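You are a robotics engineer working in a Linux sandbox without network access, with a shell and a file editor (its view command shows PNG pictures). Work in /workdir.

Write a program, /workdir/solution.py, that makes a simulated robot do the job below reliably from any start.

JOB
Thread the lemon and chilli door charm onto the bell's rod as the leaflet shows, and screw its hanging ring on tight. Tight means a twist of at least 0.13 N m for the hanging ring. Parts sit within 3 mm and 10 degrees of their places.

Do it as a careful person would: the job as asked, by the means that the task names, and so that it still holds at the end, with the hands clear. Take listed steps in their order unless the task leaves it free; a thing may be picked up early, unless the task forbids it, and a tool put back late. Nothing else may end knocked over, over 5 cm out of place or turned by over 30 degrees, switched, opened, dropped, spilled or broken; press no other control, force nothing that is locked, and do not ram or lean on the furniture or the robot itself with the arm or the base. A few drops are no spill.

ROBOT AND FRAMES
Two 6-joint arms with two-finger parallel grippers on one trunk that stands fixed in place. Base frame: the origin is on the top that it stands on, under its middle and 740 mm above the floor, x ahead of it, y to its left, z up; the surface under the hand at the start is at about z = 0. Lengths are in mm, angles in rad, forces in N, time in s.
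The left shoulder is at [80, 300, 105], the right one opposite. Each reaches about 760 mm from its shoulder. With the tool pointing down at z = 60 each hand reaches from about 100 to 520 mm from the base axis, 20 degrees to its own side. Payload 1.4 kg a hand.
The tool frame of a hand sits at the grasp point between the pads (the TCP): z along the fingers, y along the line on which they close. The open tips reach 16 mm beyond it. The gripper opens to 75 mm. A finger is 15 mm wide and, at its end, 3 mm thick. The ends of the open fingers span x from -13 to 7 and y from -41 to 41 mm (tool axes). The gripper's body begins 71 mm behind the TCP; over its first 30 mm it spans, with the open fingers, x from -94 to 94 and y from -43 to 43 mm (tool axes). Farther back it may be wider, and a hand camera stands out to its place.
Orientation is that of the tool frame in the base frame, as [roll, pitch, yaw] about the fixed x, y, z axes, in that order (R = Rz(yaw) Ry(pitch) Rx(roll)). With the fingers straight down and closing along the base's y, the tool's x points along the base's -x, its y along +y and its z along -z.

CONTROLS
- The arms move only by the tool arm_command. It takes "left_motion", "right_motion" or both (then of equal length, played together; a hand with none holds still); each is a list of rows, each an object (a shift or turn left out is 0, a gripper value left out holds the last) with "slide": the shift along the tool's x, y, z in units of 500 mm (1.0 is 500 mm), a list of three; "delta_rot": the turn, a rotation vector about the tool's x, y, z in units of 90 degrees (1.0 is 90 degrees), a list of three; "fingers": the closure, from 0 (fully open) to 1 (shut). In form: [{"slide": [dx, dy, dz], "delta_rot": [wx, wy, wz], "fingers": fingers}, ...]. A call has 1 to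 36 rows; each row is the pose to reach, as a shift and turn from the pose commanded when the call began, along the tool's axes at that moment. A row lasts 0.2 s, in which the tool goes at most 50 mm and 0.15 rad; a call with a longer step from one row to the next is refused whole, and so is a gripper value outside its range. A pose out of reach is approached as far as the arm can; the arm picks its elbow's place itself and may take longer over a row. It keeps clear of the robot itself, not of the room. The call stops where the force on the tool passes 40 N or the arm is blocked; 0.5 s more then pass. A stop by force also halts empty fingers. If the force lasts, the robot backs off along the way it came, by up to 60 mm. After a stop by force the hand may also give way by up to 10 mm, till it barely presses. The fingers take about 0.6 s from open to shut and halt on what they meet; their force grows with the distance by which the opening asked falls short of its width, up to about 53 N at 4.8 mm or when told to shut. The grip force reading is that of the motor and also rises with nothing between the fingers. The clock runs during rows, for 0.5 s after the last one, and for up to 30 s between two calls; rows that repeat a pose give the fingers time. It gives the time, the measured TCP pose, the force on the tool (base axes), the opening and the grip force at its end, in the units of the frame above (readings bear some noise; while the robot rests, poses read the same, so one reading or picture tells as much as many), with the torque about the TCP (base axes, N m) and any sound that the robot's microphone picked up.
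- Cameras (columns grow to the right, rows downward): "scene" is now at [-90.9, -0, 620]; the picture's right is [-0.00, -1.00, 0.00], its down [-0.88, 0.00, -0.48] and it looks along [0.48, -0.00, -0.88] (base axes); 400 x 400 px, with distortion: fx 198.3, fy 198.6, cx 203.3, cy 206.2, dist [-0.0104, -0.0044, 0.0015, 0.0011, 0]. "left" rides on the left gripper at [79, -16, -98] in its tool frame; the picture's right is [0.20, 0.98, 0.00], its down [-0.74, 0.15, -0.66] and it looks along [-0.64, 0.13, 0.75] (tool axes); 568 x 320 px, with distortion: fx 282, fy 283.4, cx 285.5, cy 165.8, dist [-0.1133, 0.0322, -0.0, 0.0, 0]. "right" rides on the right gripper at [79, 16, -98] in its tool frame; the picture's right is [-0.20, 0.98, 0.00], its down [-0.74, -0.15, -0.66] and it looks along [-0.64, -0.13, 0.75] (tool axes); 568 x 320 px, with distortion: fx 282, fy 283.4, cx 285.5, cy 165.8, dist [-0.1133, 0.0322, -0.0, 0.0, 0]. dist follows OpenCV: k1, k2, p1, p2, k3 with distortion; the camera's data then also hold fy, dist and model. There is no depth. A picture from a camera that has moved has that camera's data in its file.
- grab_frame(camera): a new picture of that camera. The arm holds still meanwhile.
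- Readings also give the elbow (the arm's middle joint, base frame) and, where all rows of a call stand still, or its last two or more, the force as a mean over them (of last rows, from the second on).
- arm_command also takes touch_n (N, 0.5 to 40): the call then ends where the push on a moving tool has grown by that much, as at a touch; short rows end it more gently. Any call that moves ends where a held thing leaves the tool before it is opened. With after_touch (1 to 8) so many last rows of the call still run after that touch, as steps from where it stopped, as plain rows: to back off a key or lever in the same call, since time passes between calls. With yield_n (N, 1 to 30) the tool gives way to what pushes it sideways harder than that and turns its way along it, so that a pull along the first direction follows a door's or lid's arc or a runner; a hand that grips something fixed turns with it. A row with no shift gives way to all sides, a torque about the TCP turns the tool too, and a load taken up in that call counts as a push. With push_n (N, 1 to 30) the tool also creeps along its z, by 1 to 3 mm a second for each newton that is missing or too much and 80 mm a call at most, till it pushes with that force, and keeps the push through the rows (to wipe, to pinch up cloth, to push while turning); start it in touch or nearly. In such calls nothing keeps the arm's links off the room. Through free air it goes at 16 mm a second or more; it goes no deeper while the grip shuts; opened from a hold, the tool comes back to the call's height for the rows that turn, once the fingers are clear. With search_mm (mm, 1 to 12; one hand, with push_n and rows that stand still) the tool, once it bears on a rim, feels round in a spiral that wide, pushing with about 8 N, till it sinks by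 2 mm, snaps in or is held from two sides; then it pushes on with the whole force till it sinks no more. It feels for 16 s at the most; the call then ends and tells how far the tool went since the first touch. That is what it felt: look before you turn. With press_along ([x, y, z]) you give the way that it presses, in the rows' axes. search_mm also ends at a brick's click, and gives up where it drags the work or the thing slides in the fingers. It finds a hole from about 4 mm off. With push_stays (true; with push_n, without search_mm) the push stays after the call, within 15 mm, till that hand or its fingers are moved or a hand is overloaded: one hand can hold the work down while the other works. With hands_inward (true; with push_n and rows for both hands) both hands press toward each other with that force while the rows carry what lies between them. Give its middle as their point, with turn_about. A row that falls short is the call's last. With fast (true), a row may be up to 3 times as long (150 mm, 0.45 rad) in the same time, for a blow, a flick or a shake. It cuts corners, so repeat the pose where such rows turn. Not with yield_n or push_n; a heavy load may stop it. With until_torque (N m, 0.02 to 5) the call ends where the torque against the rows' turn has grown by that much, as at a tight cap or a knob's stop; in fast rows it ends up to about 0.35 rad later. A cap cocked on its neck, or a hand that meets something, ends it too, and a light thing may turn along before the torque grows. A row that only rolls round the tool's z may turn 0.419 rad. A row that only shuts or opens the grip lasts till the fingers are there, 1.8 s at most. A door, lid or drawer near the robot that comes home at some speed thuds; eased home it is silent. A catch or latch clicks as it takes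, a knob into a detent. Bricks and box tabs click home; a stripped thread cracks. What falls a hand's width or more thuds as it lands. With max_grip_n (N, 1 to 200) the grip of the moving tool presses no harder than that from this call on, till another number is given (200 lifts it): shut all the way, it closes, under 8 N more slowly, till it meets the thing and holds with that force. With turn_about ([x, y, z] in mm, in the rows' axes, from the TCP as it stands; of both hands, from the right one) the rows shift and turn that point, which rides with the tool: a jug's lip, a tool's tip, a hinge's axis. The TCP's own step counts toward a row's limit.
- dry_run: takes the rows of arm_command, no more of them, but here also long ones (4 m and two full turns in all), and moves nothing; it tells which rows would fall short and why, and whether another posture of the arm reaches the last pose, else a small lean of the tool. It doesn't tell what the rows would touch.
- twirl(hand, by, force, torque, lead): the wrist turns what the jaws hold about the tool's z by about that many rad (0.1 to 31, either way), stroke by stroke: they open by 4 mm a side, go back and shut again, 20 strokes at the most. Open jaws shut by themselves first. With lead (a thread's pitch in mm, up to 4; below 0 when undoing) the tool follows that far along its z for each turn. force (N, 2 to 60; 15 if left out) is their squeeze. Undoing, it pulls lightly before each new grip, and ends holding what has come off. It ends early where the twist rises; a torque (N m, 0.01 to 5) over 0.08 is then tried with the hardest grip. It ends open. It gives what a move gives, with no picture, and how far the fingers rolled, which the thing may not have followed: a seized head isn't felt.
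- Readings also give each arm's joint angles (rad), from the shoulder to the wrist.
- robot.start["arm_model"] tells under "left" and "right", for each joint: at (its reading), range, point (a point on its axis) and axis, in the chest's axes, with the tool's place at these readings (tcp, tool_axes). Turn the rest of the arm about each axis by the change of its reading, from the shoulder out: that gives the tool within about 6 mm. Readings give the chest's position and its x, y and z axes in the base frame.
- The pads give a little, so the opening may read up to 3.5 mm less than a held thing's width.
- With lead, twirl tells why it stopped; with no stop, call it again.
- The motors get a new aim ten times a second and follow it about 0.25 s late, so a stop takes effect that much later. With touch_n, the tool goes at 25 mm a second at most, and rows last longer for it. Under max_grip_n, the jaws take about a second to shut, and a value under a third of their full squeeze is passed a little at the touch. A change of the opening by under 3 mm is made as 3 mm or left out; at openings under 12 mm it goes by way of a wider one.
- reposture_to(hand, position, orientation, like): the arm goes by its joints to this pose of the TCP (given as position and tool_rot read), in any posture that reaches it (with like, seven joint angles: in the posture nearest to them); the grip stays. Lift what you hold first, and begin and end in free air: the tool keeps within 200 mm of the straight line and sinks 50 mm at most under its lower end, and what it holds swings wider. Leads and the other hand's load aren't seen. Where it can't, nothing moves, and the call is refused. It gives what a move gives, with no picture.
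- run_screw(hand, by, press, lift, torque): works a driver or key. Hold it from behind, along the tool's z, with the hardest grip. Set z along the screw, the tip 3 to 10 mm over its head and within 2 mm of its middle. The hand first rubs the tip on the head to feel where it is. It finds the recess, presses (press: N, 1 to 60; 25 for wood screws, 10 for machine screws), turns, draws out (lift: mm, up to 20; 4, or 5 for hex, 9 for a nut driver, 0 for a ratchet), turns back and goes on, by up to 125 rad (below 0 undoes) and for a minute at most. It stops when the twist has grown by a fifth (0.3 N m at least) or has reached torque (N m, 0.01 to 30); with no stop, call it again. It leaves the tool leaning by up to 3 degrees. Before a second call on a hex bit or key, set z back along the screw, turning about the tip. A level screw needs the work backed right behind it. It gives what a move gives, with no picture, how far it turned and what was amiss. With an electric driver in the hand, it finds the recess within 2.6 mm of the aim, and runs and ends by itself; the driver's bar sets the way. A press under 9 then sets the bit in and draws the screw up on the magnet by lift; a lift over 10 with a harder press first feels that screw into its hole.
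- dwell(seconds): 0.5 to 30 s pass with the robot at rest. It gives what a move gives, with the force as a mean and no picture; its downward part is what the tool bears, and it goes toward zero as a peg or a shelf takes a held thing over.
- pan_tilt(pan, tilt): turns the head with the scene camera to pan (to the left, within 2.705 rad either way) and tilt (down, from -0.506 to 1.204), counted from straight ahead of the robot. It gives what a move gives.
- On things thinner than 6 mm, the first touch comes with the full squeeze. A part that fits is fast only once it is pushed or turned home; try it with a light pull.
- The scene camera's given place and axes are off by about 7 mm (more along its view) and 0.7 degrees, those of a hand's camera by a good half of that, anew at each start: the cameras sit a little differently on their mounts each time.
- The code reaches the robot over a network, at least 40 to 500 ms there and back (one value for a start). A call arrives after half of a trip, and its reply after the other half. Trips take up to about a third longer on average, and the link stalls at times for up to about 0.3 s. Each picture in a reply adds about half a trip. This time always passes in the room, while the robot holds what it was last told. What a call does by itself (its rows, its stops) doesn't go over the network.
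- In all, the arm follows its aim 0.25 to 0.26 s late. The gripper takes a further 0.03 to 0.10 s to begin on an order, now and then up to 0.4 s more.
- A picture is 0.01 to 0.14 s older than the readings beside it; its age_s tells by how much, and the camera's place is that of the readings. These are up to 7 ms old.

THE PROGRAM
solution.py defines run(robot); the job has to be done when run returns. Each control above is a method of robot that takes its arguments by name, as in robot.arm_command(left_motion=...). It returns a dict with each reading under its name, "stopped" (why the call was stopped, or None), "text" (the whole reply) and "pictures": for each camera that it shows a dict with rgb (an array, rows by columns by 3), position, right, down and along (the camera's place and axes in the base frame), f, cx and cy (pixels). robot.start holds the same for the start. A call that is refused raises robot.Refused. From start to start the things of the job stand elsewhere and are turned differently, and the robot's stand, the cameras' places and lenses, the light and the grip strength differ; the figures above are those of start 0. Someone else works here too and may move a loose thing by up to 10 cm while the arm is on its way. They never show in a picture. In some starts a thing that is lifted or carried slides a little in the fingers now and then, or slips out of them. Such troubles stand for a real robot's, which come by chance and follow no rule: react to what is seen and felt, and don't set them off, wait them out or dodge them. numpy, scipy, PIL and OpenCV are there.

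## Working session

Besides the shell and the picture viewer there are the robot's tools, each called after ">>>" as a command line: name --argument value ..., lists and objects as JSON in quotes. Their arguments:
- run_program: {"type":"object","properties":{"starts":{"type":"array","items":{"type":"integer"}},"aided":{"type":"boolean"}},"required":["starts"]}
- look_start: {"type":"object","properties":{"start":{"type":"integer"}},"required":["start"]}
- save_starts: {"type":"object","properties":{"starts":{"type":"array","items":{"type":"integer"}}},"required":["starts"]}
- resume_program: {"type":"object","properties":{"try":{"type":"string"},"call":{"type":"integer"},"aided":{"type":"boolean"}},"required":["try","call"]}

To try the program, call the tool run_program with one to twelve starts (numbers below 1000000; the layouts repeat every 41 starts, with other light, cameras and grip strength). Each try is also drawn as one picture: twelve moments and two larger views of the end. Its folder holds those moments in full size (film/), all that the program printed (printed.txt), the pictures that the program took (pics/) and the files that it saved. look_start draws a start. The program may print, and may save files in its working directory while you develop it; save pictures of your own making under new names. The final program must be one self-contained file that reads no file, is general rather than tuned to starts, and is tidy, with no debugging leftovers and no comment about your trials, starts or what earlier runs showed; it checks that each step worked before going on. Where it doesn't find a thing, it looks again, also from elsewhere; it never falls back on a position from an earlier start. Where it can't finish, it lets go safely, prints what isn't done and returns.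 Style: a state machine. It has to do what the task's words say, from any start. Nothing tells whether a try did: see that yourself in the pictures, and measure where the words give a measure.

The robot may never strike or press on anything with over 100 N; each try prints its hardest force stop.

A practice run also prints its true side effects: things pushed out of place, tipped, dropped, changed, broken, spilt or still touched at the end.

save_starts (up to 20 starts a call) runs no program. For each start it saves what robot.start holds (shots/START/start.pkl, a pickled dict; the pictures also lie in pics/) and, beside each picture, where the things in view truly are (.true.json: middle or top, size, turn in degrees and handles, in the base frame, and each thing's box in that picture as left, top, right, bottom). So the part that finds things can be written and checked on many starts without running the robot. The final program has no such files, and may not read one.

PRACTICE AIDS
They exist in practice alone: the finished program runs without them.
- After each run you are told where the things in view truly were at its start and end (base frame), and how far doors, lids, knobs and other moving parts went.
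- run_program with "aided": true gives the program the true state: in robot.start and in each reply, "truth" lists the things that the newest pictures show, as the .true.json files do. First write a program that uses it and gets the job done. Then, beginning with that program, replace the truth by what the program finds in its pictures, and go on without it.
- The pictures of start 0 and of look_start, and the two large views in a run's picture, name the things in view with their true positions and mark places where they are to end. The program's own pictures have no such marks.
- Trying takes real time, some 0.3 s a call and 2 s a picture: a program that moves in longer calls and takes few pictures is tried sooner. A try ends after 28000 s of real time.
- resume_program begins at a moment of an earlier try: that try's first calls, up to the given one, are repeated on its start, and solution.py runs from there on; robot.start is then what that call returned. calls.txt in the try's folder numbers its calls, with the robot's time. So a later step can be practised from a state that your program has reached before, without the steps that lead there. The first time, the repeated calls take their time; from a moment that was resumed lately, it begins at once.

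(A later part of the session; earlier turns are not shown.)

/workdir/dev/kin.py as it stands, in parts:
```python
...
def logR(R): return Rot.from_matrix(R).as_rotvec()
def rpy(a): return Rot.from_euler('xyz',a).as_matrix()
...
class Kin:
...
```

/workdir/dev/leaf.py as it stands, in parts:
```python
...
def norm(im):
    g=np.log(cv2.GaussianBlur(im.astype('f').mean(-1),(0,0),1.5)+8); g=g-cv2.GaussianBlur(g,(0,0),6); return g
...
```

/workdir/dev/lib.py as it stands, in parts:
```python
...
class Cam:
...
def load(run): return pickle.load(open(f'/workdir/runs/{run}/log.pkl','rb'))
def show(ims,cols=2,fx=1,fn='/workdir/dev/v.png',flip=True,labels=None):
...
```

```bash
cd /workdir; cat dev/cal3.py; cat solution.py; cat dev/col.py; cat dev/tab.py
```

```text
from cal2 import *
runs=('008_start0','008_start4','008_start10')
mv=lambda M,v:(M@v[...,None])[...,0]
def build(hom):
    D=[];T=[]
    for k,run in enumerate(runs):
        d,t=prep(run,hom); T.append(t)
        for x in d: x['k']=k
        D+=d
    return D,T
D,T=build(np.zeros(5))
st=pickle.load(open('../shots/0/start.pkl','rb')); K={h:Kin(st['arm_model'][h],np.array(st['chest position'])) for h in('left','right')}
g=lambda n:np.array([d[n] for d in D])
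A,J,Rc,tc,W,tau,dq,kk=map(g,('A','J','Rc','tc','W','tau','dq','k')); cp=np.array([d['c'].p for d in D]);cR=np.array([d['c'].R for d in D]); arm=2*kk+(g('h')=='right')
def f(x,full=False,shift=1):
    sh=x[:22]; per=x[22:31].reshape(3,3); a=x[31:].reshape(6,15)
    Y=np.array([Rz(rad(t['yaw']+per[i,2])) for i,t in enumerate(T)])
    Rl=Y@Rx(rad(-120+sh[0])); pl=Y@(np.array([-210,45,260])+[0,sh[1],0])+np.array([[*(np.array(t['centre'][:2])+per[i,:2]),0] for i,t in enumerate(T)])
    b=a[arm]; dl=rad(b[:,:6]+sh[2:8]*tau+sh[8:14]*np.tanh(tau/0.15)+sh[14:20]*np.tanh(dq/0.02))
    p=cp+mv(cR,b[:,6:9]); R=cR@rv(rad(b[:,9:12]))
    for j in range(5,-1,-1):
        Rj=rv(A[:,j]*dl[:,j:j+1]); p=J[:,j]+mv(Rj,p-J[:,j]); R=Rj@R
    p=p+b[:,12:]*shift
    RT=R.transpose(0,2,1); dR=RT@Rl[kk]@Rc.transpose(0,2,1); dt=mv(RT,pl[kk]-p)-mv(dR,tc*(1+sh[20]/100))
    e=np.c_[dt,200*logR(dR)]
    if full: return e
    return np.r_[mv(W,e).ravel(),sh*0.01,per.ravel()*3,(a/np.r_[[5]*6,[5]*3,[.6]*3,[30]*3]).ravel()]
r=least_squares(f,np.zeros(31+90),loss='soft_l1'); x=r.x; e=f(x,True)
print(r.cost,'med',np.median(np.abs(e),0),'rms',e.std(0)); print('lean,y',x[:2],'grav',x[2:8],'sgn',x[8:14],'back',x[14:20],'scale',x[20]); print(x[22:31])
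for i,a in enumerate(x[31:].reshape(6,15)):
    k=K['left' if i%2==0 else 'right']; p0=k.fk(k.at)[0]; p1=k.fk(k.at+rad(a[:6]))[0]
    print('off',a[:6],'cam',a[6:9].round(1),a[9:12].round(1),'shift',a[12:].round(1),'tcp err home',(p1-p0+a[12:]).round(1))
pickle.dump(x,open('cal3.pkl','wb'))
import sys; sys.path.insert(0,'/workdir/dev')
from col import *
def run(robot):
    b=Bot(robot); rng=np.random.default_rng(1)
    rod=th(b.r,'bell rod')[0]['centre']; t=th(b.r,'charm leaflet')[0]; leaf=(*t['centre'][:2],t['yaw'])
    lem=np.array(th(b.r,'resin lemon')[0]['centre']); T={n:th(b.r,n) for n in('coal bead','hanging ring','resin chilli')}
    b.shots.append(dict(cam='start',start=robot.start))
    def free(h,p,R,m=10,p0=None,R0=None):
        o='left' if h=='right' else 'right'; K=b.K[h]; oth=spheres(b.K[o],o,b.q(o))
        if p0 is None: p0,R0=b.pose(h)
        q=K.ik(p0,R0,b.q(h))[0]; w=logR(R0.T@R)
        for u in np.linspace(0.1,1,10):
            q,e=K.ik(p0+(p-p0)*u,R0@rv(w*u),q); S=spheres(K,h,q)
            if e>0.5 or min((q-K.rng[:,0]).min(),(K.rng[:,1]-q).min())<0.04 or clearance(S,rod,leaf,oth)<m-(10 if u<.3 else 0) or (np.linalg.norm(S[:,:3]-lem,axis=1)-S[:,3]).min()<35: return False
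        return True
    def go(h,p,R,f=None):
        s=1 if h=='left' else -1
        q,e=b.K[h].ik(p,R,b.q(h))
        if e>0.5 or not free(h,p,R,10,p,R): return False
        if free(h,p,R): b.move(h,p,R,f=f,say=False); return True
        for k in range(40):
            v=np.array([rng.uniform(200,400),s*rng.uniform(100,380),rng.uniform(110,280)]); V=tool(rng.uniform(-60,60),rng.uniform(0,50))
            if free(h,v,V) and free(h,p,R,10,v,V): b.move(h,v,V,f=f,say=False); b.move(h,p,R,say=False); return True
        return False
    def look(h,X,az,tilt,dist,tag,up=-22):
        s=1 if h=='left' else -1; R=tool(az,tilt)
        a=unit([-0.64,0.13*s,0.75]); d=unit([-0.74,0.15*s,-0.66])
        c=np.array(X)-dist*R@(a*np.cos(rad(up))+d*np.sin(rad(up))); p=c-R@[79,-16*s,-98]
        if go(h,p,R,f=1.0): b.shot(h,tag); return True
        print('no',tag,az,tilt)
    h='left'
    for tag,X in(('bead',T['coal bead'][0]['centre']),('ring',T['hanging ring'][0]['centre']),('lemon',lem)):
        for az in(-120,-90,-60,-30,0,30,60,90)[::1 if tag=='bead' else 2]:
            for tilt in((-15,10,30) if tag!='lemon' else (0,35)):
                for dist in(110,130,160):
                    if look(h,X,az,tilt,dist,tag): break
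    for az in(-80,-20):
        look(h,[*rod[:2],45],az,25,190,'bell'); look(h,[*rod[:2],50],az,45,190,'bell'); look(h,[*rod[:2],200],az,70,110,'tip'); look(h,[*rod[:2],200],az,50,90,'tip')
    go(h,np.array([330,300,200.]),tool(0,30))
    h='right'
    X=[t['centre'] for t in T['resin chilli'] if abs(t['centre'][0]-rod[0]-42)<5][0]
    for az,tilt in((0,-20),(0,10),(0,30),(45,0),(45,30),(90,-15),(90,10),(90,30),(-45,0),(-45,30),(-80,20)):
        for dist in(130,160):
            if look(h,X,az,tilt,dist,'chilli'): break
    for i,(az,tilt,roll,f) in enumerate([(60,40,0,0),(60,40,0,.6),(60,40,0,1),(110,40,0,0),(110,40,0,.6),(20,40,0,0),(20,40,0,.6),(60,50,80,.6),(60,50,-80,.6),(20,80,0,.6),(90,80,0,.6)]):
        P=np.array([370,-40,250.]) if 0 else np.array([rod[0]+100,rod[1]-10,250.])
        if not go(h,P,tool(az,tilt,roll)): print('nof',i); continue
        b.grip(h,f); b.shot(h,'own')
        if i==0: look('left',P+[-15,-30,30],-70,50,330,'hand',up=-15)
        b.shot('left','hand')
    b.save()
from lib import *
# spheres of the hand in tool axes: x,y,z,r
def hand_spheres(h):
    s=1 if h=='left' else -1
    S=[(-3,y,5,12) for y in(-38,38)]+[(-8,y,-25,22) for y in(-42,42)]+[(-15,y,-55,32) for y in(-45,45)]
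    S+=[(x,y,-85,30) for x in(-70,-30,10) for y in(-25,25)]+[(-44,0,-120,42),(79,-16*s,-100,25),(40,-8*s,-110,15)]
    return np.array(S,float)
def spheres(K,h,q):
    p,R,P,A=K.fk(q,True); H=hand_spheres(h)
    S=[np.c_[H[:,:3]@R.T+p,H[:,3]]]
    for a,b,r in((P[1],P[2],45),(P[2],P[3],42),(P[3],p+R@[-44,0,-130],45)):
        S.append(np.array([[*(a+(b-a)*t),r] for t in np.linspace(0,1,6)]))
    S.append([[*P[4],40]])
    return np.vstack(S)
def clearance(S,rod,leaf,other=None):
    c=S[:,:3]; r=S[:,3]
    d=[c[:,2]-r-25]
    z=np.clip(c[:,2],0,208); d.append(np.linalg.norm(c-np.c_[np.full(len(c),rod[0]),np.full(len(c),rod[1]),z],axis=1)-r-5)
    z=np.clip(c[:,2],0,40); d.append(np.linalg.norm(c-np.c_[np.full(len(c),rod[0]),np.full(len(c),rod[1]),z],axis=1)-r-40)
    l=(c-[leaf[0],leaf[1],0])@Rz(rad(leaf[2]))
    face=-((l[:,1]+96)*0.89-l[:,2]*0.456)
    d.append(np.maximum.reduce([face,np.abs(l[:,0])-210,l[:,2]-265])-r)
    d.append(np.hypot(c[:,0]+30,c[:,1])-r-60)
    if other is not None: d.append((np.linalg.norm(c[:,None]-other[None,:,:3],axis=2)-other[None,:,3]).min(1)-r)
    return np.min(d)
import json,glob
for s in range(44):
    th={}
    for f in glob.glob(f'shots/{s}/pics/*.true.json'):
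        for t in json.load(open(f))['things']:
            th[(t['name'],tuple(t['centre']))]=t
    def g(n): return [t for t in th.values() if t['name']==n]
    def f(n,full=True):
        r=g(n)
        if not r: return '-'*10
        t=r[0]; c=t['centre']
        return f"{c[0]:.0f},{c[1]:.0f},{c[2]:.0f} y{t['yaw']:.0f} t{t['tilt']}" if full else f"{c[0]:.0f},{c[1]:.0f} y{t['yaw']:.0f}"
    off=[f"{t['centre'][0]:.0f},{t['centre'][1]:.0f},{t['centre'][2]:.0f} y{t['yaw']:.0f} t{t['tilt']}" for t in g('resin chilli') if t['centre'][2]!=11 or t['tilt']!=0]
    print(s,'|rod',f('bell rod',0),'|bead',f('coal bead'),'|lem',f('resin lemon'),'|ring',f('hanging ring'),'|brd',f('lemon board',0),'|tray',f('chilli tray',0),'|lf',f('charm leaflet',0),'|',len(g('resin chilli')),off, set(t['name'] for t in th.values())-{'bell rod','coal bead','resin lemon','hanging ring','lemon board','chilli tray','charm leaflet','resin chilli','threading block'} or '')
```

View /workdir/start0/pics/000_scene.png

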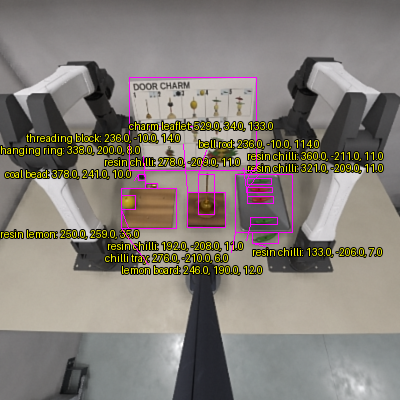

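View /workdir/dev/leafref.png

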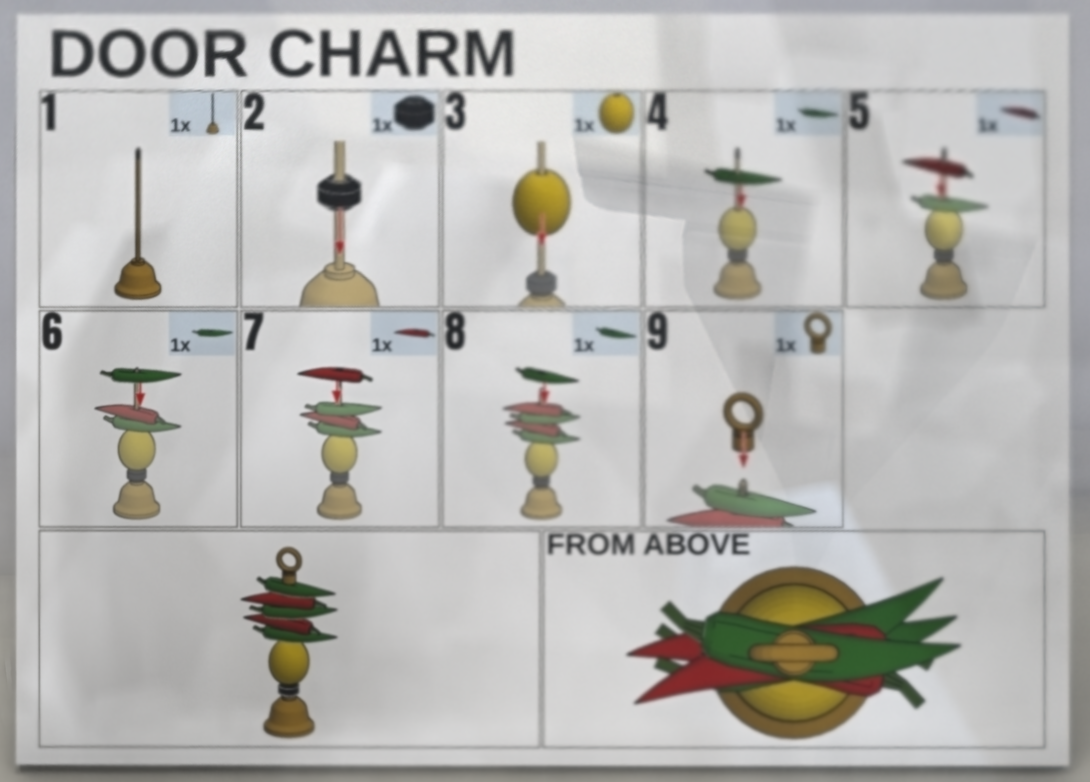

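```bash
cd /workdir; python dev/tab.py | cut -c1-260; cat shots/0/pics/*scene*.true.json | head -c 2500; python - <<'E'
import pickle
s=pickle.load(open('shots/0/start.pkl','rb'))
print(s['arm_model'])
E
```

```text
0 |rod 236,-10 y-90 |bead 378,241,10 y75 t139 |lem 250,259,35 y50 t0 |ring 338,200,8 y179 t90 |brd 246,190 y-90 |tray 276,-210 y-90 |lf 529,34 y-86 | 5 ['133,-206,7 y-76 t0'] 
1 |rod 286,90 y-90 |bead 340,339,18 y-5 t0 |lem 277,304,35 y74 t0 |ring 252,211,16 y88 t100 |brd 273,294 y-92 |tray 326,-110 y-90 |lf 604,154 y-88 | 5 ['173,-214,7 y-61 t0'] 
2 |rod 236,90 y-90 |bead 312,365,18 y-23 t0 |lem 179,467,24 y15 t55 |ring 189,207,15 y62 t104 |brd 246,290 y-90 |tray 276,-110 y-90 |lf 527,126 y-92 | 5 ['121,-115,7 y-128 t0'] 
3 |rod 245,-52 y-45 |bead 32,125,18 y58 t0 |lem 158,153,35 y145 t0 |ring 122,43,16 y-15 t100 |brd 110,96 y-45 |tray 414,-165 y-45 |lf 508,118 y-40 | 5 ['306,-270,7 y-52 t0'] 
4 |rod 286,40 y-90 |bead 374,258,18 y-134 t0 |lem 244,307,35 y73 t0 |ring 241,229,9 y-169 t86 |brd 322,263 y-73 |tray 326,-160 y-90 |lf 564,99 y-90 | 5 [] 
5 |rod 236,90 y-90 |bead 246,227,18 y173 t0 |lem 230,484,22 y169 t101 |ring 177,245,13 y62 t90 |brd 257,289 y-95 |tray 276,-110 y-90 |lf 548,39 y-89 | 5 ['123,-204,7 y-104 t0'] 
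6 |rod 286,90 y-90 |bead 250,366,18 y94 t0 |lem 420,298,22 y-55 t79 |ring 346,198,10 y110 t83 |brd 296,290 y-90 |tray 326,-110 y-90 |lf 567,119 y-88 | 5 ['284,-213,7 y-10 t0'] 
7 |rod 286,140 y-90 |bead 264,326,18 y103 t0 |lem 292,421,35 y61 t0 |ring 213,300,13 y-50 t119 |brd 296,340 y-90 |tray 326,-60 y-90 |lf 566,79 y-90 | 5 [] 
8 |rod 236,40 y-90 |bead 231,367,10 y-93 t139 |lem ---------- |ring 265,246,16 y-35 t100 |brd 265,242 y-98 |tray 276,-163 y-77 |lf 542,46 y-90 | 5 [] 
9 |rod 286,40 y-90 |bead 309,218,18 y63 t0 |lem 349,298,35 y-137 t0 |ring 205,186,8 y6 t87 |brd 292,231 y-88 |tray 326,-160 y-90 |lf 605,-66 y-89 | 5 ['177,-135,7 y72 t0'] 
10 |rod 236,-10 y-90 |bead 229,249,18 y174 t0 |lem 228,185,35 y-57 t0 |ring 190,96,11 y129 t80 |brd 246,190 y-90 |tray 276,-210 y-90 |lf 547,90 y-93 | 5 [] 
11 |rod 236,90 y-90 |bead 306,294,18 y-174 t0 |lem 296,373,35 y40 t0 |ring 177,198,8 y-90 t88 |brd 249,294 y-89 |tray 276,-110 y-90 |lf 542,-4 y-86 | 5 ['131,-166,7 y-74 t0'] 
12 |rod 236,-10 y-90 |bead 251,171,18 y-126 t0 |lem 440,227,22 y-94 t79 |ring 313,103,9 y144 t86 |brd 241,192 y-91 |tray 276,-195 y-87 |lf 547,-64 y-90 | 5 ['127,-188,7 y133 t0'] 
13 |rod 286,-10 y-90 |bead 385,175,10 y-152 t25 |lem 287,266,35 y99 t0 |ring 235,142,16 y-103 t100 |brd 292,203 y-86 |tray 326,-210 y-90 |lf 575,-28 y-93 | 5 ['262,-248,12 y-111 t5', '175,-247,7 y108 t0'] 
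14 |rod 286,40 y-90 |bead 222,335,11 y-179 t90 |lem 488,296,22 y-65 t79 |ring 333,325,12 y-11 t76 |brd 299,237 y-89 |tray 326,-160 y-90 |lf 594,68 y-85 | 5 [] 
15 |rod 236,90 y-90 |bead 239,316,18 y88 t0 |lem 413,352,22 y-97 t101 |ring 149,306,14 y-124 t114 |brd 236,284 y-78 |tray 276,-110 y-90 |lf 536,-29 y-94 | 5 [] 
16 |rod 286,140 y-90 |bead ---------- |lem 365,337,35 y86 t0 |ring 211,272,12 y-13 t122 |brd 300,342 y-100 |tray 325,-45 y-86 |lf 575,137 y-90 | 5 ['185,-68,7 y-74 t0'] 
17 |rod 286,40 y-90 |bead 308,283,18 y-96 t0 |lem 251,170,35 y51 t0 |ring 326,329,12 y174 t122 |brd 292,245 y-95 |tray 326,-160 y-90 |lf 566,169 y-88 | 5 [] 
18 |rod 286,-60 y-90 |bead 314,126,18 y-166 t0 |lem 362,210,35 y73 t0 |ring 333,41,6 y-72 t100 |brd 296,140 y-90 |tray 326,-260 y-90 |lf 604,-118 y-89 | 5 ['170,-245,9 y-54 t10'] 
19 |rod 236,40 y-90 |bead 265,179,18 y81 t0 |lem 310,270,35 y-99 t0 |ring 230,296,16 y89 t100 |brd 241,250 y-95 |tray 276,-160 y-90 |lf 550,106 y-93 | 5 [] 
20 |rod 286,140 y-90 |bead ---------- |lem 348,326,35 y-137 t0 |ring 285,426,9 y124 t110 |brd 281,328 y-87 |tray 326,-60 y-90 |lf 572,162 y-88 | 5 ['170,-95,7 y-112 t0'] 
21 |rod 236,40 y-90 |bead 214,297,18 y132 t0 |lem 309,271,35 y-67 t0 |ring 157,260,12 y-51 t107 |brd 250,244 y-85 |tray 276,-160 y-90 |lf 546,102 y-92 | 5 ['118,-148,7 y88 t0'] 
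22 |rod 286,40 y-90 |bead 285,190,18 y5 t0 |lem 373,270,35 y25 t0 |ring 383,187,16 y-166 t100 |brd 306,237 y-86 |tray 326,-160 y-90 |lf 586,-88 y-83 | 5 ['171,-148,7 y78 t0'] 
23 |rod 286,140 y-90 |bead ---------- |lem 281,325,35 y134 t0 |ring 210,268,9 y22 t85 |brd 296,340 y-90 |tray 326,-60 y-90 |lf 576,204 y-94 | 5 ['173,-44,7 y104 t0'] 
24 |rod 286,140 y-90 |bead ---------- |lem 313,410,35 y-103 t0 |ring 221,271,16 y-170 t100 |brd 288,342 y-93 |tray 326,-60 y-90 |lf 590,171 y-88 | 5 ['175,-164,7 y-68 t0'] 
25 |rod 286,40 y-90 |bead 251,313,18 y-84 t0 |lem 311,314,35 y-120 t0 |ring 315,180,16 y56 t100 |brd 298,235 y-84 |tray 326,-160 y-90 |lf 578,14 y-89 | 5 ['177,-186,7 y-81 t0'] 
26 |rod 286,40 y-90 |bead 272,322,18 y-150 t0 |lem 360,298,35 y-95 t0 |ring 371,208,14 y75 t110 |brd 295,259 y-91 |tray 326,-160 y-90 |lf 572,41 y-92 | 5 ['167,-175,7 y100 t0'] 
27 |rod 286,40 y-90 |bead 266,264,18 y-29 t0 |lem ---------- |ring 363,237,12 y108 t122 |brd 277,240 y-85 |tray 326,-160 y-90 |lf 574,-65 y-89 | 5 ['173,-185,7 y89 t0'] 
28 |rod 286,40 y-90 |bead 178,182,10 y0 t139 |lem 375,107,22 y173 t79 |ring 271,191,16 y-126 t100 |brd 296,240 y-90 |tray 326,-160 y-90 |lf 583,174 y-93 | 5 [] 
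29 |rod 286,40 y-90 |bead 202,332,11 y56 t53 |lem 259,154,35 y-29 t0 |ring 337,277,16 y134 t100 |brd 285,237 y-92 |tray 326,-160 y-90 |lf 598,-5 y-89 | 5 ['170,-188,7 y96 t0'] 
30 |rod 286,-10 y-90 |bead 377,173,18 y165 t0 |lem 306,187,35 y10 t0 |ring 261,113,11 y138 t79 |brd 287,213 y-76 |tray 326,-210 y-90 |lf 586,-72 y-95 | 5 ['166,-184,7 y120 t0'] 
31 |rod 286,40 y-90 |bead 372,374,8 y74 t180 |lem 294,257,35 y45 t0 |ring 290,146,8 y97 t87 |brd 296,240 y-90 |tray 326,-160 y-90 |lf 566,85 y-88 | 5 ['172,-181,7 y-82 t0'] 
32 |rod 236,90 y-90 |bead ---------- |lem 347,472,22 y4 t101 |ring 224,203,15 y-60 t104 |brd 269,283 y-92 |tray 276,-110 y-90 |lf 546,107 y-92 | 5 ['117,-141,7 y107 t0', '214,-238,7 y179 t0'] 
33 |rod 286,40 y-90 |bead 231,184,18 y-44 t0 |lem 288,288,35 y100 t0 |ring 308,183,16 y-143 t100 |brd 295,252 y-83 |tray 326,-160 y-90 |lf 564,85 y-89 | 5 [] 
34 |rod 286,40 y-90 |bead 286,182,18 y107 t0 |lem 295,259,35 y126 t0 |ring 242,187,16 y-19 t100 |brd 296,240 y-90 |tray 326,-160 y-90 |lf 591,134 y-86 | 5 ['194,-242,7 y107 t0'] 
35 |rod 236,-10 y-90 |bead 323,131,18 y-1 t0 |lem 285,215,35 y-86 t0 |ring 212,245,16 y-44 t100 |brd 253,172 y-86 |tray 276,-210 y-90 |lf 543,70 y-92 | 5 ['120,-203,7 y-72 t0'] 
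36 |rod 236,40 y-90 |bead 203,218,18 y117 t0 |lem 308,222,35 y49 t0 |ring 325,333,9 y11 t87 |brd 240,250 y-92 |tray 276,-160 y-90 |lf 529,-25 y-91 | 5 ['122,-172,7 y-78 t0'] 
37 |rod 286,-10 y-90 |bead 387,91,10 y177 t139 |lem 299,128,35 y-94 t0 |ring 309,267,16 y-4 t100 |brd 305,193 y-74 |tray 326,-210 y-90 |lf 591,-49 y-94 | 5 ['165,-212,7 y103 t0'] 
38 |rod 286,40 y-90 |bead 377,185,11 y-45 t52 |lem 281,197,35 y111 t0 |ring 221,175,16 y138 t100 |brd 276,252 y-80 |tray 326,-160 y-90 |lf 610,-46 y-89 | 5 [] 
39 |rod 286,-10 y-90 |bead 216,120,10 y-32 t43 |lem 348,190,35 y48 t0 |ring 212,186,9 y170 t85 |brd 297,218 y-86 |tray 326,-210 y-90 |lf 580,-46 y-92 | 5 [] 
40 |rod 236,40 y-90 |bead 223,331,11 y165 t60 |lem 168,247,35 y-121 t0 |ring 332,149,6 y115 t100 |brd 236,238 y-87 |tray 276,-160 y-90 |lf 516,-35 y-89 | 5 [] 
41 |rod 236,-10 y-90 |bead 378,241,10 y75 t139 |lem 250,259,35 y50 t0 |ring 338,200,8 y179 t90 |brd 246,190 y-90 |tray 276,-210 y-90 |lf 529,34 y-86 | 5 ['133,-206,7 y-76 t0'] 
42 |rod 286,90 y-90 |bead 340,339,18 y-5 t0 |lem 277,304,35 y74 t0 |ring 252,211,16 y88 t100 |brd 273,294 y-92 |tray 326,-110 y-90 |lf 604,154 y-88 | 5 ['173,-214,7 y-61 t0'] 
43 |rod 236,90 y-90 |bead 312,365,18 y-23 t0 |lem 179,467,24 y15 t55 |ring 189,207,15 y62 t104 |brd 246,290 y-90 |tray 276,-110 y-90 |lf 527,126 y-92 | 5 ['121,-115,7 y-128 t0'] 
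{"time_s": 0.0, "things": [{"name": "coal bead", "centre": [378.0, 241.0, 10.0], "size": [23.0, 23.0, 16.0], "yaw": 75.0, "tilt": 139, "foot_top_z": [-6.0, 26.0], "box": [138, 174, 145, 180]}, {"name": "resin lemon", "centre": [250.0, 259.0, 35.0], "size": [45.0, 45.0, 50.0], "yaw": 50.0, "tilt": 0, "foot_top_z": [10.0, 60.0], "box": [121, 195, 135, 209]}, {"name": "resin chilli", "centre": [192.0, -208.0, 11.0], "size": [99.0, 21.0, 14.0], "yaw": -84.0, "tilt": 0, "foot_top_z": [4.0, 18.0], "box": [250, 217, 277, 224]}, {"name": "resin chilli", "centre": [321.0, -209.0, 11.0], "size": [99.0, 21.0, 14.0], "yaw": -95.0, "tilt": 0, "foot_top_z": [4.0, 18.0], "box": [247, 187, 272, 192]}, {"name": "resin chilli", "centre": [133.0, -206.0, 7.0], "size": [99.0, 21.0, 14.0], "yaw": -76.0, "tilt": 0, "foot_top_z": [0.0, 14.0], "box": [252, 232, 278, 243]}, {"name": "resin chilli", "centre": [278.0, -209.0, 11.0], "size": [99.0, 21.0, 14.0], "yaw": -86.0, "tilt": 0, "foot_top_z": [4.0, 18.0], "box": [247, 196, 273, 203]}, {"name": "resin chilli", "centre": [360.0, -211.0, 11.0], "size": [99.0, 21.0, 14.0], "yaw": 94.0, "tilt": 0, "foot_top_z": [4.0, 18.0], "box": [247, 178, 271, 184]}, {"name": "hanging ring", "centre": [338.0, 200.0, 8.0], "size": [31.0, 15.0, 43.0], "yaw": 179.0, "tilt": 90, "foot_top_z": [-6.0, 21.0], "box": [145, 183, 157, 188]}, {"name": "chilli tray", "centre": [276.0, -210.0, 6.0], "size": [170.0, 240.0, 12.0], "yaw": -90.0, "tilt": 0, "foot_top_z": [0.0, 12.0], "box": [235, 174, 292, 232]}, {"name": "lemon board", "centre": [246.0, 190.0, 12.0], "size": [170.0, 160.0, 24.0], "yaw": -90.0, "tilt": 0, "foot_top_z": [0.0, 24.0], "box": [121, 188, 176, 228]}, {"name": "charm leaflet", "centre": [529.0, 34.0, 133.0], "size": [420.0, 193.0, 265.0], "yaw": -86.0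, "tilt": 0, "foot_top_z": [0.0, 265.0], "box": [129, 77, 256, 170]}, {"name": "bell rod", "centre": [236.0, -10.0, 114.0], "size": [56.0, 56.0, 188.0], "yaw": -90.0, "tilt": 0, "foot_top_z": [20.0, 208.0], "box": [198, 174, 214, 214]}, {"name": "threading block", "centre": [236.0, -10.0, 14.0], "size": [130.0, 130.0, 28.0], "yaw": -90.0, "tilt": 0, "foot_top_z": [0.0, 28.0], "box": [187, 192, 225, 227]}]}{'left': {'at': [0.00646, 0.45012, 0.0, 1.30516, 1.40272, 1.56643, 0.00576], 'range': [[-2.58309, 3.01942], [-1.53589, 2.05949], [0.0, 0.0], [0.03491, 3.05433], [-1.53589, 1.53589], [0.03491, 3.10669], [-2.05949, 2.05949]], 'point': [[60.0, 300.0, -40.9], [80.0, 299.8, 0.0], [80.0, 299.8, 0.0], [194.8, 299.1, 237.7], [446.7, 297.5, 251.8], [485.0, 297.3, 177.2], [444.9, 297.4, 142.5]], 'axis': [[0.0, 0.0, -1.0], [0.0064, 1.0, 0.0], [0.0, 0.0, 0.0], [0.0064, 1.0, 0.0], [0.0064, 1.0, 0.0], [0.9999, -0.0064, -0.0162], [0.0162, 0.0043, 0.9999]], 'slides': [False, False, False, False, False, False, False], 'tcp': [398.8, 296.8, 12.3], 'tool_axes': [[-0.9999, 0.0006, 0.0162], [0.0005, 1.0, -0.0043], [-0.0162, -0.0043, -0.9999]]}, 'right': {'at': [0.00628, 0.45955, 0.0, 1.28596, 1.42419, 1.56608, 0.00576], 'range': [[-2.58309, 3.01942], [-1.53589, 2.05949], [0.0, 0.0], [0.03491, 3.05433], [-1.53589, 1.53589], [0.03491, 3.10669], [-2.05949, 2.05949]], 'point': [[60.0, -300.0, -40.9], [80.0, -299.8, 0.0], [80.0, -299.8, 0.0], [197.1, -299.1, 236.7], [448.8, -297.5, 253.2], [486.2, -297.3, 178.1], [445.7, -297.4, 143.9]], 'axis': [[0.0, 0.0, 1.0], [-0.0063, 1.0, 0.0], [0.0, 0.0, 0.0], [-0.0063, 1.0, 0.0], [-0.0063, 1.0, 0.0], [-0.9996, -0.0063, 0.0281], [-0.0281, 0.0045, -0.9996]], 'slides': [False, False, False, False, False, False, False], 'tcp': [398.0, -296.8, 14.2], 'tool_axes':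 [[-0.9996, -0.0005, 0.0281], [-0.0004, 1.0, 0.0045], [-0.0281, 0.0045, -0.9996]]}}
```

```bash
cd /workdir/dev; cat > t1.py <<'E'
from lib import *
L=load('010_start10')
S=[s for s in L['shots'] if s.get('tag')=='hand']
show([s['pic']['rgb'] for s in S][:9],3,1)
for k in range(0,44,6):
    st=pickle.load(open(f'../shots/{k}/start.pkl','rb'))
    for h in('left','right'):
        c=Cam(st['pictures'][h]); R=rpy(st[h+'_tool_rot']); print(k,h,R.T@(c.p-st[h+'_position']),deg(logR(R.T@c.R)),end=' | ')
    print()
print({k:v for k,v in st['pictures']['left'].items() if k!='rgb'})
E
python t1.py
```

```text
0 left [ 79.61 -16.61 -99.08] [-34.25 -27.94  74.82] | 0 right [ 78.56  15.91 -97.25] [-29.42 -36.23  96.82] | 
6 left [ 79.38 -16.99 -98.75] [-34.36 -28.02  74.68] | 6 right [ 78.86  15.72 -97.32] [-29.5  -36.28  96.73] | 
12 left [ 79.41 -17.   -99.04] [-34.36 -27.97  74.72] | 12 right [ 78.98  15.93 -97.32] [-29.4  -36.32  96.89] | 
18 left [ 79.6  -16.83 -98.88] [-34.3  -28.01  74.69] | 18 right [ 78.95  15.9  -97.47] [-29.51 -36.31  96.83] | 
24 left [ 79.47 -17.08 -99.05] [-34.39 -27.92  74.73] | 24 right [ 78.93  15.66 -97.54] [-29.54 -36.16  96.83] | 
30 left [ 79.69 -17.3  -99.07] [-34.48 -27.93  74.63] | 30 right [ 78.85  15.92 -97.09] [-29.64 -36.21  96.82] | 
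36 left [ 79.59 -16.98 -99.08] [-34.31 -27.92  74.62] | 36 right [ 78.82  15.87 -97.07] [-29.47 -36.24  96.76] | 
42 left [ 79.58 -17.08 -99.26] [-34.32 -27.79  74.77] | 42 right [ 78.93  15.87 -97.17] [-29.47 -36.12  96.9 ] | 
{'position': array([320. , 280.2, 212.1]), 'right': array([-0.2 ,  0.98,  0.  ]), 'down': array([0.75, 0.15, 0.64]), 'along': array([ 0.63,  0.13, -0.77]), 'f': 282.0, 'cx': 285.5, 'cy': 165.8, 'fy': 283.4, 'dist': array([-0.11,  0.03, -0.  ,  0.  ,  0.  ]), 'model': 'radial', 'age_s': 0.085}
```

View /workdir/dev/v.png

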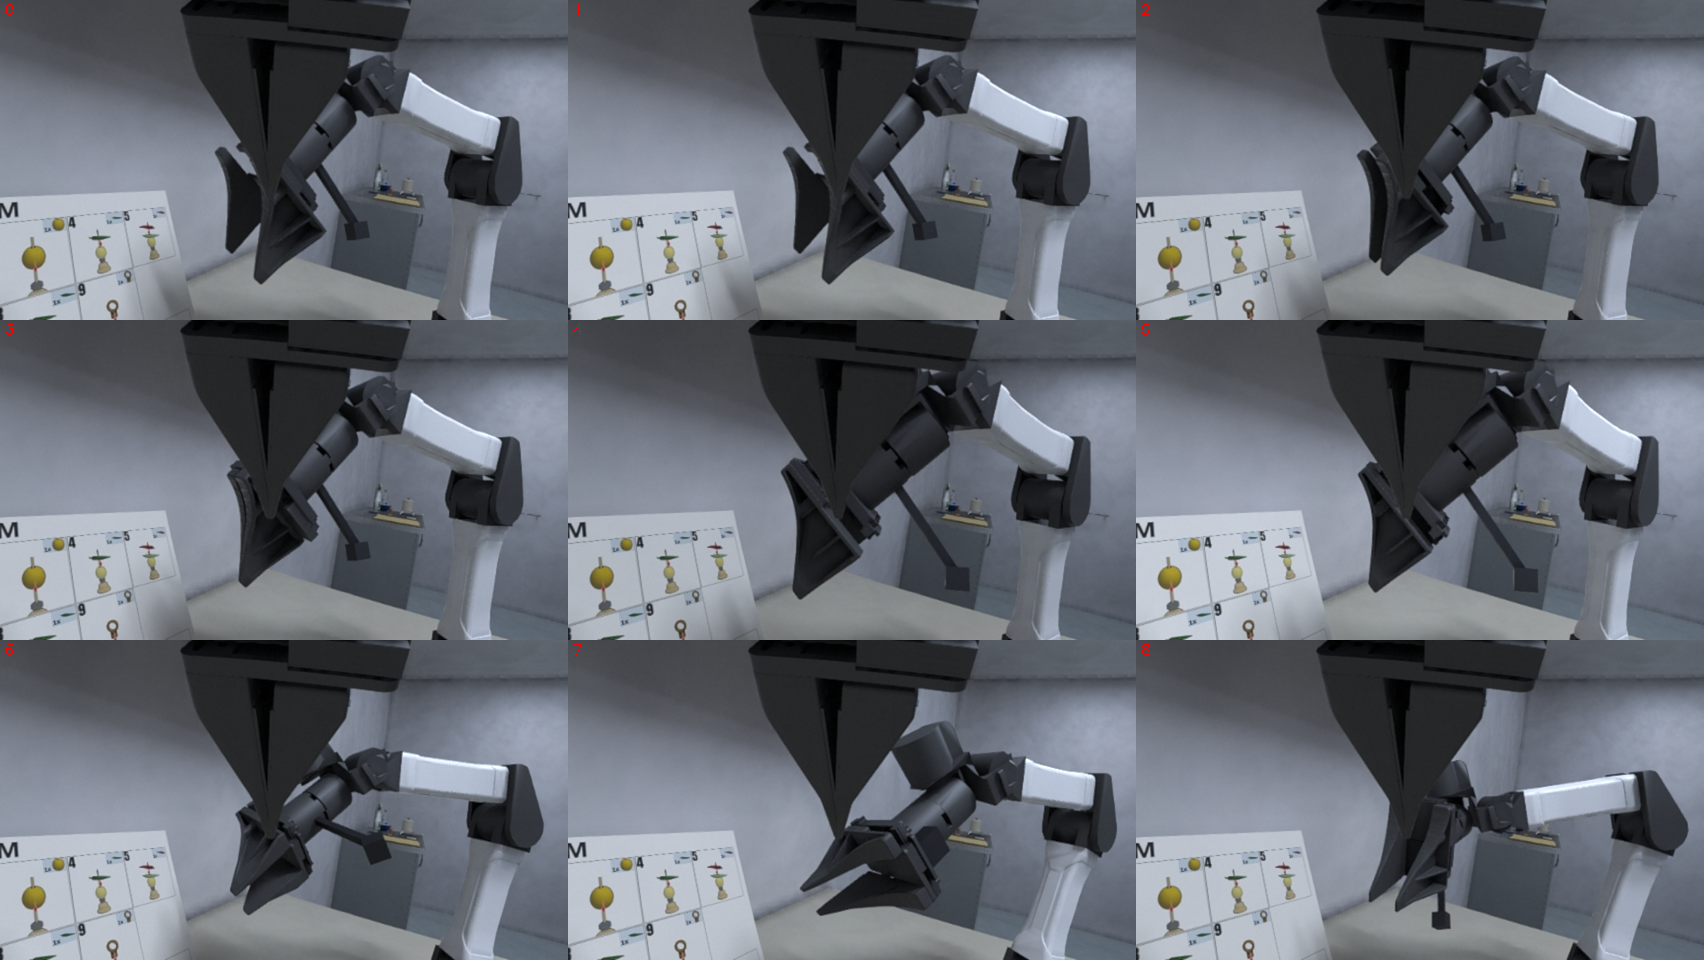

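```bash
cd /workdir; sed -n 1,60p dev/cal2.py; cat runs/010_start10/calls.txt | head -5; python - <<'E'
import sys; sys.path.insert(0,'dev')
from lib import *
L=load('010_start10')
k,r=L['log'][3]
print({a:b for a,b in r.items() if a not in('truth',)})
p=L['shots'][3]['pic']; print(repr(p['position'].tolist()),p['right'].tolist(),p['dist'].tolist())
E
```

```text
from cal import *
from leaf import pnp
def prep(run,hom=np.zeros(5)):
    D,t=data(run)
    for d in D:
        rt,P,U,e=res[run,d['i']]; c=d['c']
        P=P-[210,148,0]; w=1+P[:,0]*hom[0]*1e-5+P[:,1]*hom[1]*1e-5
        P=np.c_[(P[:,0]*(1+hom[2]/200)+hom[4]/200*P[:,1])/w,P[:,1]*(1+hom[3]/200)/w,0*w]+[210,148,0]
        rt,e=pnp(c,P,U,rt); R=rv(rt[:3]); X=P@R.T+rt[3:]
        Jm=np.array([(c.projc(X@rv(v[3:]/200).T+v[:3])-c.projc(X)).ravel()/1e-3 for v in np.eye(6)*1e-3]).T
        C=np.linalg.inv(Jm.T@Jm)*0.3**2*4+np.eye(6)*0.3**2
        d.update(Rc=R,tc=rt[3:],W=np.linalg.cholesky(np.linalg.inv(C)).T,e=e)
    return D,t
def fit(D,t,names,say=True):
    R0=Rz(rad(t['yaw']))@Rx(rad(-113)); p0=Rz(rad(t['yaw']))@[-210,25,272]+[*t['centre'][:2],0]
    F={'off':lambda d:np.ones(6),'grav':lambda d:d['tau'],'back':lambda d:np.tanh(d['dq']/0.02),'sgn':lambda d:np.tanh(d['tau']/0.1),'gain':lambda d:d['q']-[0,.4,1.3,1.,1.57,0]}
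    n=6+6*len(names)
    ft=np.array([[F[k](d) for k in names] for d in D]); L=np.array([d['h']=='left' for d in D])
    A=np.array([d['A'] for d in D]);J=np.array([d['J'] for d in D]);cp=np.array([d['c'].p for d in D]);cR=np.array([d['c'].R for d in D])
    Rc=np.array([d['Rc'] for d in D]);tc=np.array([d['tc'] for d in D]);W=np.array([d['W'] for d in D])
    mv=lambda M,v:(M@v[...,None])[...,0]
    def f(x,full=False):
        Rl=rv(x[:3]/200)@R0; pl=p0+x[3:6]
        a=np.where(L[:,None],x[6:6+n],x[6+n:]); dl=(a[:,6:].reshape(len(D),-1,6)*ft).sum(1)/100
        p=cp+mv(cR,a[:,:3]); R=cR@rv(a[:,3:6]/200)
        for j in range(5,-1,-1):
            Rj=rv(A[:,j]*dl[:,j:j+1]); p=J[:,j]+mv(Rj,p-J[:,j]); R=Rj@R
        RT=R.transpose(0,2,1); dR=RT@Rl@Rc.transpose(0,2,1); dt=mv(RT,pl-p)-mv(dR,tc)
        e=np.c_[dt,200*logR(dR)]
        if full: return e,mv(W,e)
        pr=np.r_[np.ones(6)*.01,np.tile(np.r_[[1/4]*3,[1/1.5]*3,[1/4]*(n-6)],2)]
        return np.r_[mv(W,e).ravel(),x*pr]
    r=least_squares(f,np.zeros(6+2*n),loss='soft_l1'); x=r.x; e,w=f(x,True)
    if say:
      print(names,'cost',round(r.cost),'n',len(D),'med|e| mm',np.median(np.abs(e[:,:3]),0),'deg',deg(np.median(np.abs(e[:,3:]),0)/200),'leaf',x[:6])
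      if say>1:
        for a in(x[6:6+n],x[6+n:]):
          print('   cam',a[:3].round(1),deg(a[3:6]/200).round(1),*[f'{k} {deg(a[6+6*i:12+6*i]/100)}' for i,k in enumerate(names)])
    return r.cost,x,e,w
if __name__=='__main__':
    for run in('008_start0','008_start4','008_start10'):
        D,t=prep(run); print(run)
        for nm in(['off'],['off','grav'],['off','sgn'],['off','grav','back'],['off','grav','sgn'],['off','grav','gain']): fit(D,t,nm)
        c,x,e,w=fit(D,t,['off','grav','back','sgn'],2); print(np.linalg.norm(w,axis=1).round(0))
1 4.2 s arm_command
2 4.3 s grab_frame
3 6.0 s arm_command
4 6.2 s grab_frame
5 7.4 s arm_command
{'stopped': None, 'text': "t: 9.4\nleft_position: [242.0, 235.5, 74.4]\nleft_tool_rot: [-3.136, 0.182, 2.087]\nleft_wrist_force: [-1.0, 1.0, -0.5]\nleft_wrist_torque: [-0.07, 0.0, -0.05]\nleft_width: 0.0\nleft_gripper_force: 40.9\nleft_joint angles: [0.38, -0.29, 0.0, 2.255, 1.038, 1.454, -0.667]\nleft_elbow: [8.1, 321.0, 358.1]\nright_position: [397.1, -296.5, 121.4]\nright_tool_rot: [3.138, -0.031, -3.138]\nright_wrist_force: [0.8, 0.6, -0.6]\nright_wrist_torque: [0.0, 0.03, 0.02]\nright_width: 75.0\nright_gripper_force: 0.1\nright_joint angles: [0.007, 0.459, 0.0, 1.279, 1.435, 1.567, 0.003]\nright_elbow: [197.0, -298.9, 341.9]\nleft joints allow a turn about the tool's z of: [1.396, -2.967]\nchest position: [-0.1, 0.0, 104.8]\nchest axes: [[1.0, 0.0, 0.0], [0.0, 1.0, 0.0], [0.0, 0.0, 1.0]]\nhead pan, tilt: [-0.147, 0.923]", 't': 9.4, 'left_position': [242.0, 235.5, 74.4], 'left_tool_rot': [-3.136, 0.182, 2.087], 'left_wrist_force': [-1.0, 1.0, -0.5], 'left_wrist_torque': [-0.07, 0.0, -0.05], 'left_width': 0.0, 'left_gripper_force': 40.9, 'left_joint angles': [0.38, -0.29, 0.0, 2.255, 1.038, 1.454, -0.667], 'left_elbow': [8.1, 321.0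, 358.1], 'right_position': [397.1, -296.5, 121.4], 'right_tool_rot': [3.138, -0.031, -3.138], 'right_wrist_force': [0.8, 0.6, -0.6], 'right_wrist_torque': [0.0, 0.03, 0.02], 'right_width': 75.0, 'right_gripper_force': 0.1, 'right_joint angles': [0.007, 0.459, 0.0, 1.279, 1.435, 1.567, 0.003], 'right_elbow': [197.0, -298.9, 341.9], "left joints allow a turn about the tool's z of": [1.396, -2.967], 'chest position': [-0.1, 0.0, 104.8], 'chest axes': [[1.0, 0.0, 0.0], [0.0, 1.0, 0.0], [0.0, 0.0, 1.0]], 'head pan, tilt': [-0.147, 0.923]}
[220.1, 348.7, 106.4] [0.9784, 0.1817, -0.0988] [-0.1133, 0.0322, -0.0, 0.0, 0.0]
```

```bash
cd /workdir; cat dev/cal.py | head -50; python - <<'E'
import sys; sys.path.insert(0,'dev')
from lib import *
import pickle
for k in (0,3,7):
    st=pickle.load(open(f'shots/{k}/start.pkl','rb'))
    for h in('left','right'):
        K=Kin(st['arm_model'][h],np.array(st['chest position']))
        n=K.ax[1]
        print(h,'lat',(K.pt-K.pt[0])@n,(K.tcp-K.pt[0])@n,'dots',K.ax@n*1e3,K.ax[4]@K.ax[5]*1e3, 'tool',K.R0.T@(K.pt[5]-K.tcp),K.R0.T@K.ax[5]*1e3,K.R0.T@(K.pt[4]-K.tcp), np.linalg.norm(K.pt[2]-K.pt[1]),np.linalg.norm(K.pt[3]-K.pt[2]),st['chest position'])
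E
```

```text
from lib import *
from scipy.optimize import least_squares
import sys
res=pickle.load(open('leafres.pkl','rb'))
rng=np.random.default_rng(0)
def data(run):
    L=load(run); st=L['shots'][0]['start']; K={h:Kin(st['arm_model'][h],np.array(st['chest position'])) for h in('left','right')}
    D=[];prev={}
    for i,s in enumerate(L['shots']):
        if 'pic' not in s: continue
        h=s['cam']; q=np.array(s['r'][h+'_joint angles'])[[0,1,3,4,5,6]]; dq=q-prev.get(h,q); prev[h]=q
        if (run,i) not in res: continue
        rt,P,U,e=res[run,i]
        if len(P)<30: continue
        c=Cam(s['pic']); p,R,J,A=K[h].fk(q,True)
        masses=[(1.3,(J[1]+J[2])/2),(1.0,(J[2]+J[3])/2),(0.45,(J[3]+J[4])/2),(0.4,J[5]),(0.6,p+R@[-35,0,-90])]
        tau=np.array([sum(A[j]@np.cross(x-J[j],[0,0,-9.81*m]) for m,x in masses[max(j-1,0):])/1000 for j in range(6)])
        k=rng.permutation(len(P))[:30]
        D.append(dict(h=h,i=i,c=c,q=q,dq=dq,J=J,A=A,tau=tau,P=P[k],U=U[k],rt=rt,p=np.array(s['r'][h+'_position']),R=rpy(s['r'][h+'_tool_rot']),fk=(p,R)))
    t=th(L['shots'][1],'charm leaflet') or th(st,'charm leaflet')
    return D,t[0]
def campose(d,dl,ce):
    p=d['c'].p+d['c'].R@ce[:3]; R=d['c'].R@rv(ce[3:]/200)
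    for j in range(5,-1,-1):
        Rj=rv(d['A'][j]*dl[j]); p=d['J'][j]+Rj@(p-d['J'][j]); R=Rj@R
    return p,R
def fit(run,grav,back,sgn=0):
    D,t=data(run)
    R0=Rz(rad(t['yaw']))@Rx(rad(-117)); p0=Rz(rad(t['yaw']))@[-210,39,265]+[*t['centre'][:2],0]
    def f(x,full=False):
        Rl=rv(x[:3]/200)@R0; pl=p0+x[3:6]; o=[];E=[]
        for d in D:
            a=x[11:41] if d['h']=='left' else x[41:71]
            dl=a[:6]/100+grav*a[12:18]*d['tau']/100+back*a[18:24]*np.tanh(d['dq']/0.02)/100+sgn*a[24:30]*np.tanh(d['tau']/0.05)/100
            p,R=campose(d,dl,a[6:12])
            P=d['P']-[210,148,0]; w=1+P[:,0]*x[6]*1e-5+P[:,1]*x[7]*1e-5
            P=np.c_[(P[:,0]*(1+x[8]/200)+x[10]/200*P[:,1])/w,P[:,1]*(1+x[9]/200)/w,0*w]+[210,148,0]
            e=d['c'].projc((P@Rl.T+pl-p)@R)-d['U']; o.append(e.ravel()); E.append(np.sqrt((e**2).sum(1).mean()))
        if full: return np.array(E)
        return np.concatenate(o+[x*0.05,x[8:10]])
    r=least_squares(f,np.zeros(71),loss='soft_l1',max_nfev=12); x=r.x; E=f(x,True)
    print(run,grav,back,sgn,'rms',np.sqrt((E**2).mean()).round(2),'med',np.median(E).round(2),'leaf',x[:11])
    for a in(x[11:41],x[41:71]):
        print('   off deg',deg(a[:6]/100),'cam',a[6:9],deg(a[9:12]/200),*(['grav',deg(a[12:18]/100)] if grav else[]),*(['back',deg(a[18:24]/100)] if back else []),*(['sgn',deg(a[24:30]/100)] if sgn else []))
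    return D,x,E
if __name__=='__main__':
    for run in('008_start0','008_start4','008_start10'):
        for g,b,s in((0,0,0),(1,0,0),(1,1,1)): fit(run,g,b,s)
left lat [ 0.   -0.07 -0.04 -0.03  0.02 -0.14] -1.031658871842643 dots [   0.  1000.  1000.  1000.    -0.     4.4] -0.027517463579530943 tool [ -43.98    0.06 -130.93] [    0.     0. -1000.] [ -83.52   -0.17 -166.28] 263.9712484343702 252.29938565125357 [-0.0, 0.1, 104.7]
right lat [0.   0.07 0.04 0.05 0.01 0.17] 1.07057875457541 dots [   0.   1000.   1000.   1000.     -0.      4.68] -0.028349440383386285 tool [ -44.04   -0.03 -130.99] [  -0.      0.01 1000.  ] [ -83.56    0.2  -166.31] 264.08292258304016 252.24531710222095 [-0.0, 0.1, 104.7]
left lat [ 0.   -0.01 -0.   -0.08 -0.02  0.01] -0.2886369755503586 dots [   0.   1000.   1000.   1000.      0.02   -0.5 ] 0.10218103459391671 tool [ -43.93   -0.01 -130.94] [    0.     0. -1000.] [ -83.48   -0.34 -166.24] 264.0610914163615 252.20192306959117 [0.2, -0.0, 104.9]
right lat [ 0.   -0.02 -0.02 -0.03 -0.06  0.09] 0.7731860827757754 dots [   0.   1000.   1000.   1000.     -0.      3.18] -0.018001390609063247 tool [ -43.99   -0.05 -130.98] [  -0.     -0.04 1000.  ] [ -83.55    0.12 -166.28] 263.99248095353016 252.26450404287957 [0.2, -0.0, 104.9]
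left lat [ 0.   -0.07  0.   -0.01  0.04 -0.13] -0.8548108139866151 dots [   0.   1000.   1000.   1000.     -0.      3.21] 0.07984667679000289 tool [ -43.94    0.01 -131.07] [    0.    -0. -1000.] [ -83.44   -0.2  -166.35] 264.01784030629443 252.25007433100984 [-0.1, -0.2, 105.0]
right lat [0.   0.07 0.03 0.05 0.01 0.07] 0.674366617327279 dots [   0. 1000. 1000. 1000.   -0.    3.] -0.017639265767794347 tool [ -44.04    0.   -131.07] [  -0.     -0.03 1000.  ] [ -83.54    0.24 -166.35] 264.03692923528706 252.24101569728896 [-0.1, -0.2, 105.0]
```

```bash
cd /workdir/dev; cat > t1.py <<'E'
from lib import *
L=load('010_start10')
C=pickle.load(open('close10.pkl','rb')); print(type(C), C.keys() if hasattr(C,'keys') else (len(C),C[0]))
E
python t1.py | cut -c1-600; ls ../runs/010_start10 ../runs/010_start10/film | head -40
```

```text
<class 'list'> (66, ('bead', <lib.Cam object at 0x7f3309f5f4d0>, {'cam': 'left', 'tag': 'bead', 'pic': {'position': array([258.9, 321.7, 160. ]), 'right': array([ 0.95, -0.31, -0.03]), 'down': array([-0.17, -0.61,  0.77]), 'along': array([-0.26, -0.73, -0.63]), 'f': 282.0, 'cx': 285.5, 'cy': 165.8, 'fy': 283.4, 'dist': array([-0.11,  0.03, -0.  ,  0.  ,  0.  ]), 'model': 'radial', 'age_s': 0.031, 'rgb': array([[[ 19,  19,  22],
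        [ 19,  19,  22],
        [ 19,  19,  22],
        ...,
        [ 98, 100,  99],
        [ 99, 101, 100],
        [100, 101, 100]],

       [[ 20,  21,  23],
        [ 20,  20,  23],
        [ 20,  21,  24],
        ...,
        [ 97,  99,  98],
        [ 97,  98,  98],
        [ 97,  98,  98]],

       [[ 20,  21,  23],
        [ 20,  20,  23],
        [ 20,  21,  23],
        ...,
        [ 98,  99,  98],
        [ 96,  99,  97],
        [ 97,  98,  97]],

       ...,

       [[ 52,  62,  77],
        [ 51,  61,  77],
        [ 52,  61,  76],
        ...,
        [117, 122, 133],
        [118, 124, 135],
        [121, 126, 137]],

       [[ 52,  61,  76],
        [ 50,  58,  74],
        [ 51,  59,  75],
        ...,
        [118, 124, 135],
        [119, 124, 136],
        [120, 125, 138]],

       [[ 49,  58,  73],
        [ 51,  59,  75],
        [ 51,  58,  75],
        ...,
        [118, 124, 136],
        [119, 124, 136],
        [120, 125, 138]]], shape=(320, 568, 3), dtype=uint8)}, 'r': {'stopped': None, 'text': "t: 4.2\nleft_position: [227.0, 230.3, 76.2]\nleft_tool_rot: [3.136, 0.171, 1.054]\nleft_wrist_force: [2.4, -0.3, 1.8]\nleft_wrist_torque: [0.0, -0.08, 0.07]\nleft_width: 0.0\nleft_gripper_force: 41.2\nleft_joint angles: [0.478, -0.354, 0.0, 2.288, 1.208, 1.4, -1.609]\nleft_elbow: [-3.2, 333.0, 353.2]\nright_position: [397.1, -296.5, 121.4]\nright_tool_rot: [3.138, -0.031, -3.138]\nright_wrist_force: [-0.5, -0.5, -0.6]\nright_wrist_torque: [-0.01, 0.0, 0.04]\nright_width: 75.0\nright_gripper_force: 0.
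../runs/010_start10:
calls.txt
film
film.png
log.pkl
pics
printed.txt
solution.py

../runs/010_start10/film:
00_0s.png
01_12s.png
02_30s.png
03_41s.png
04_53s.png
05_71s.png
06_83s.png
07_103s.png
08_117s.png
09_131s.png
10_155s.png
11_167s.png
```

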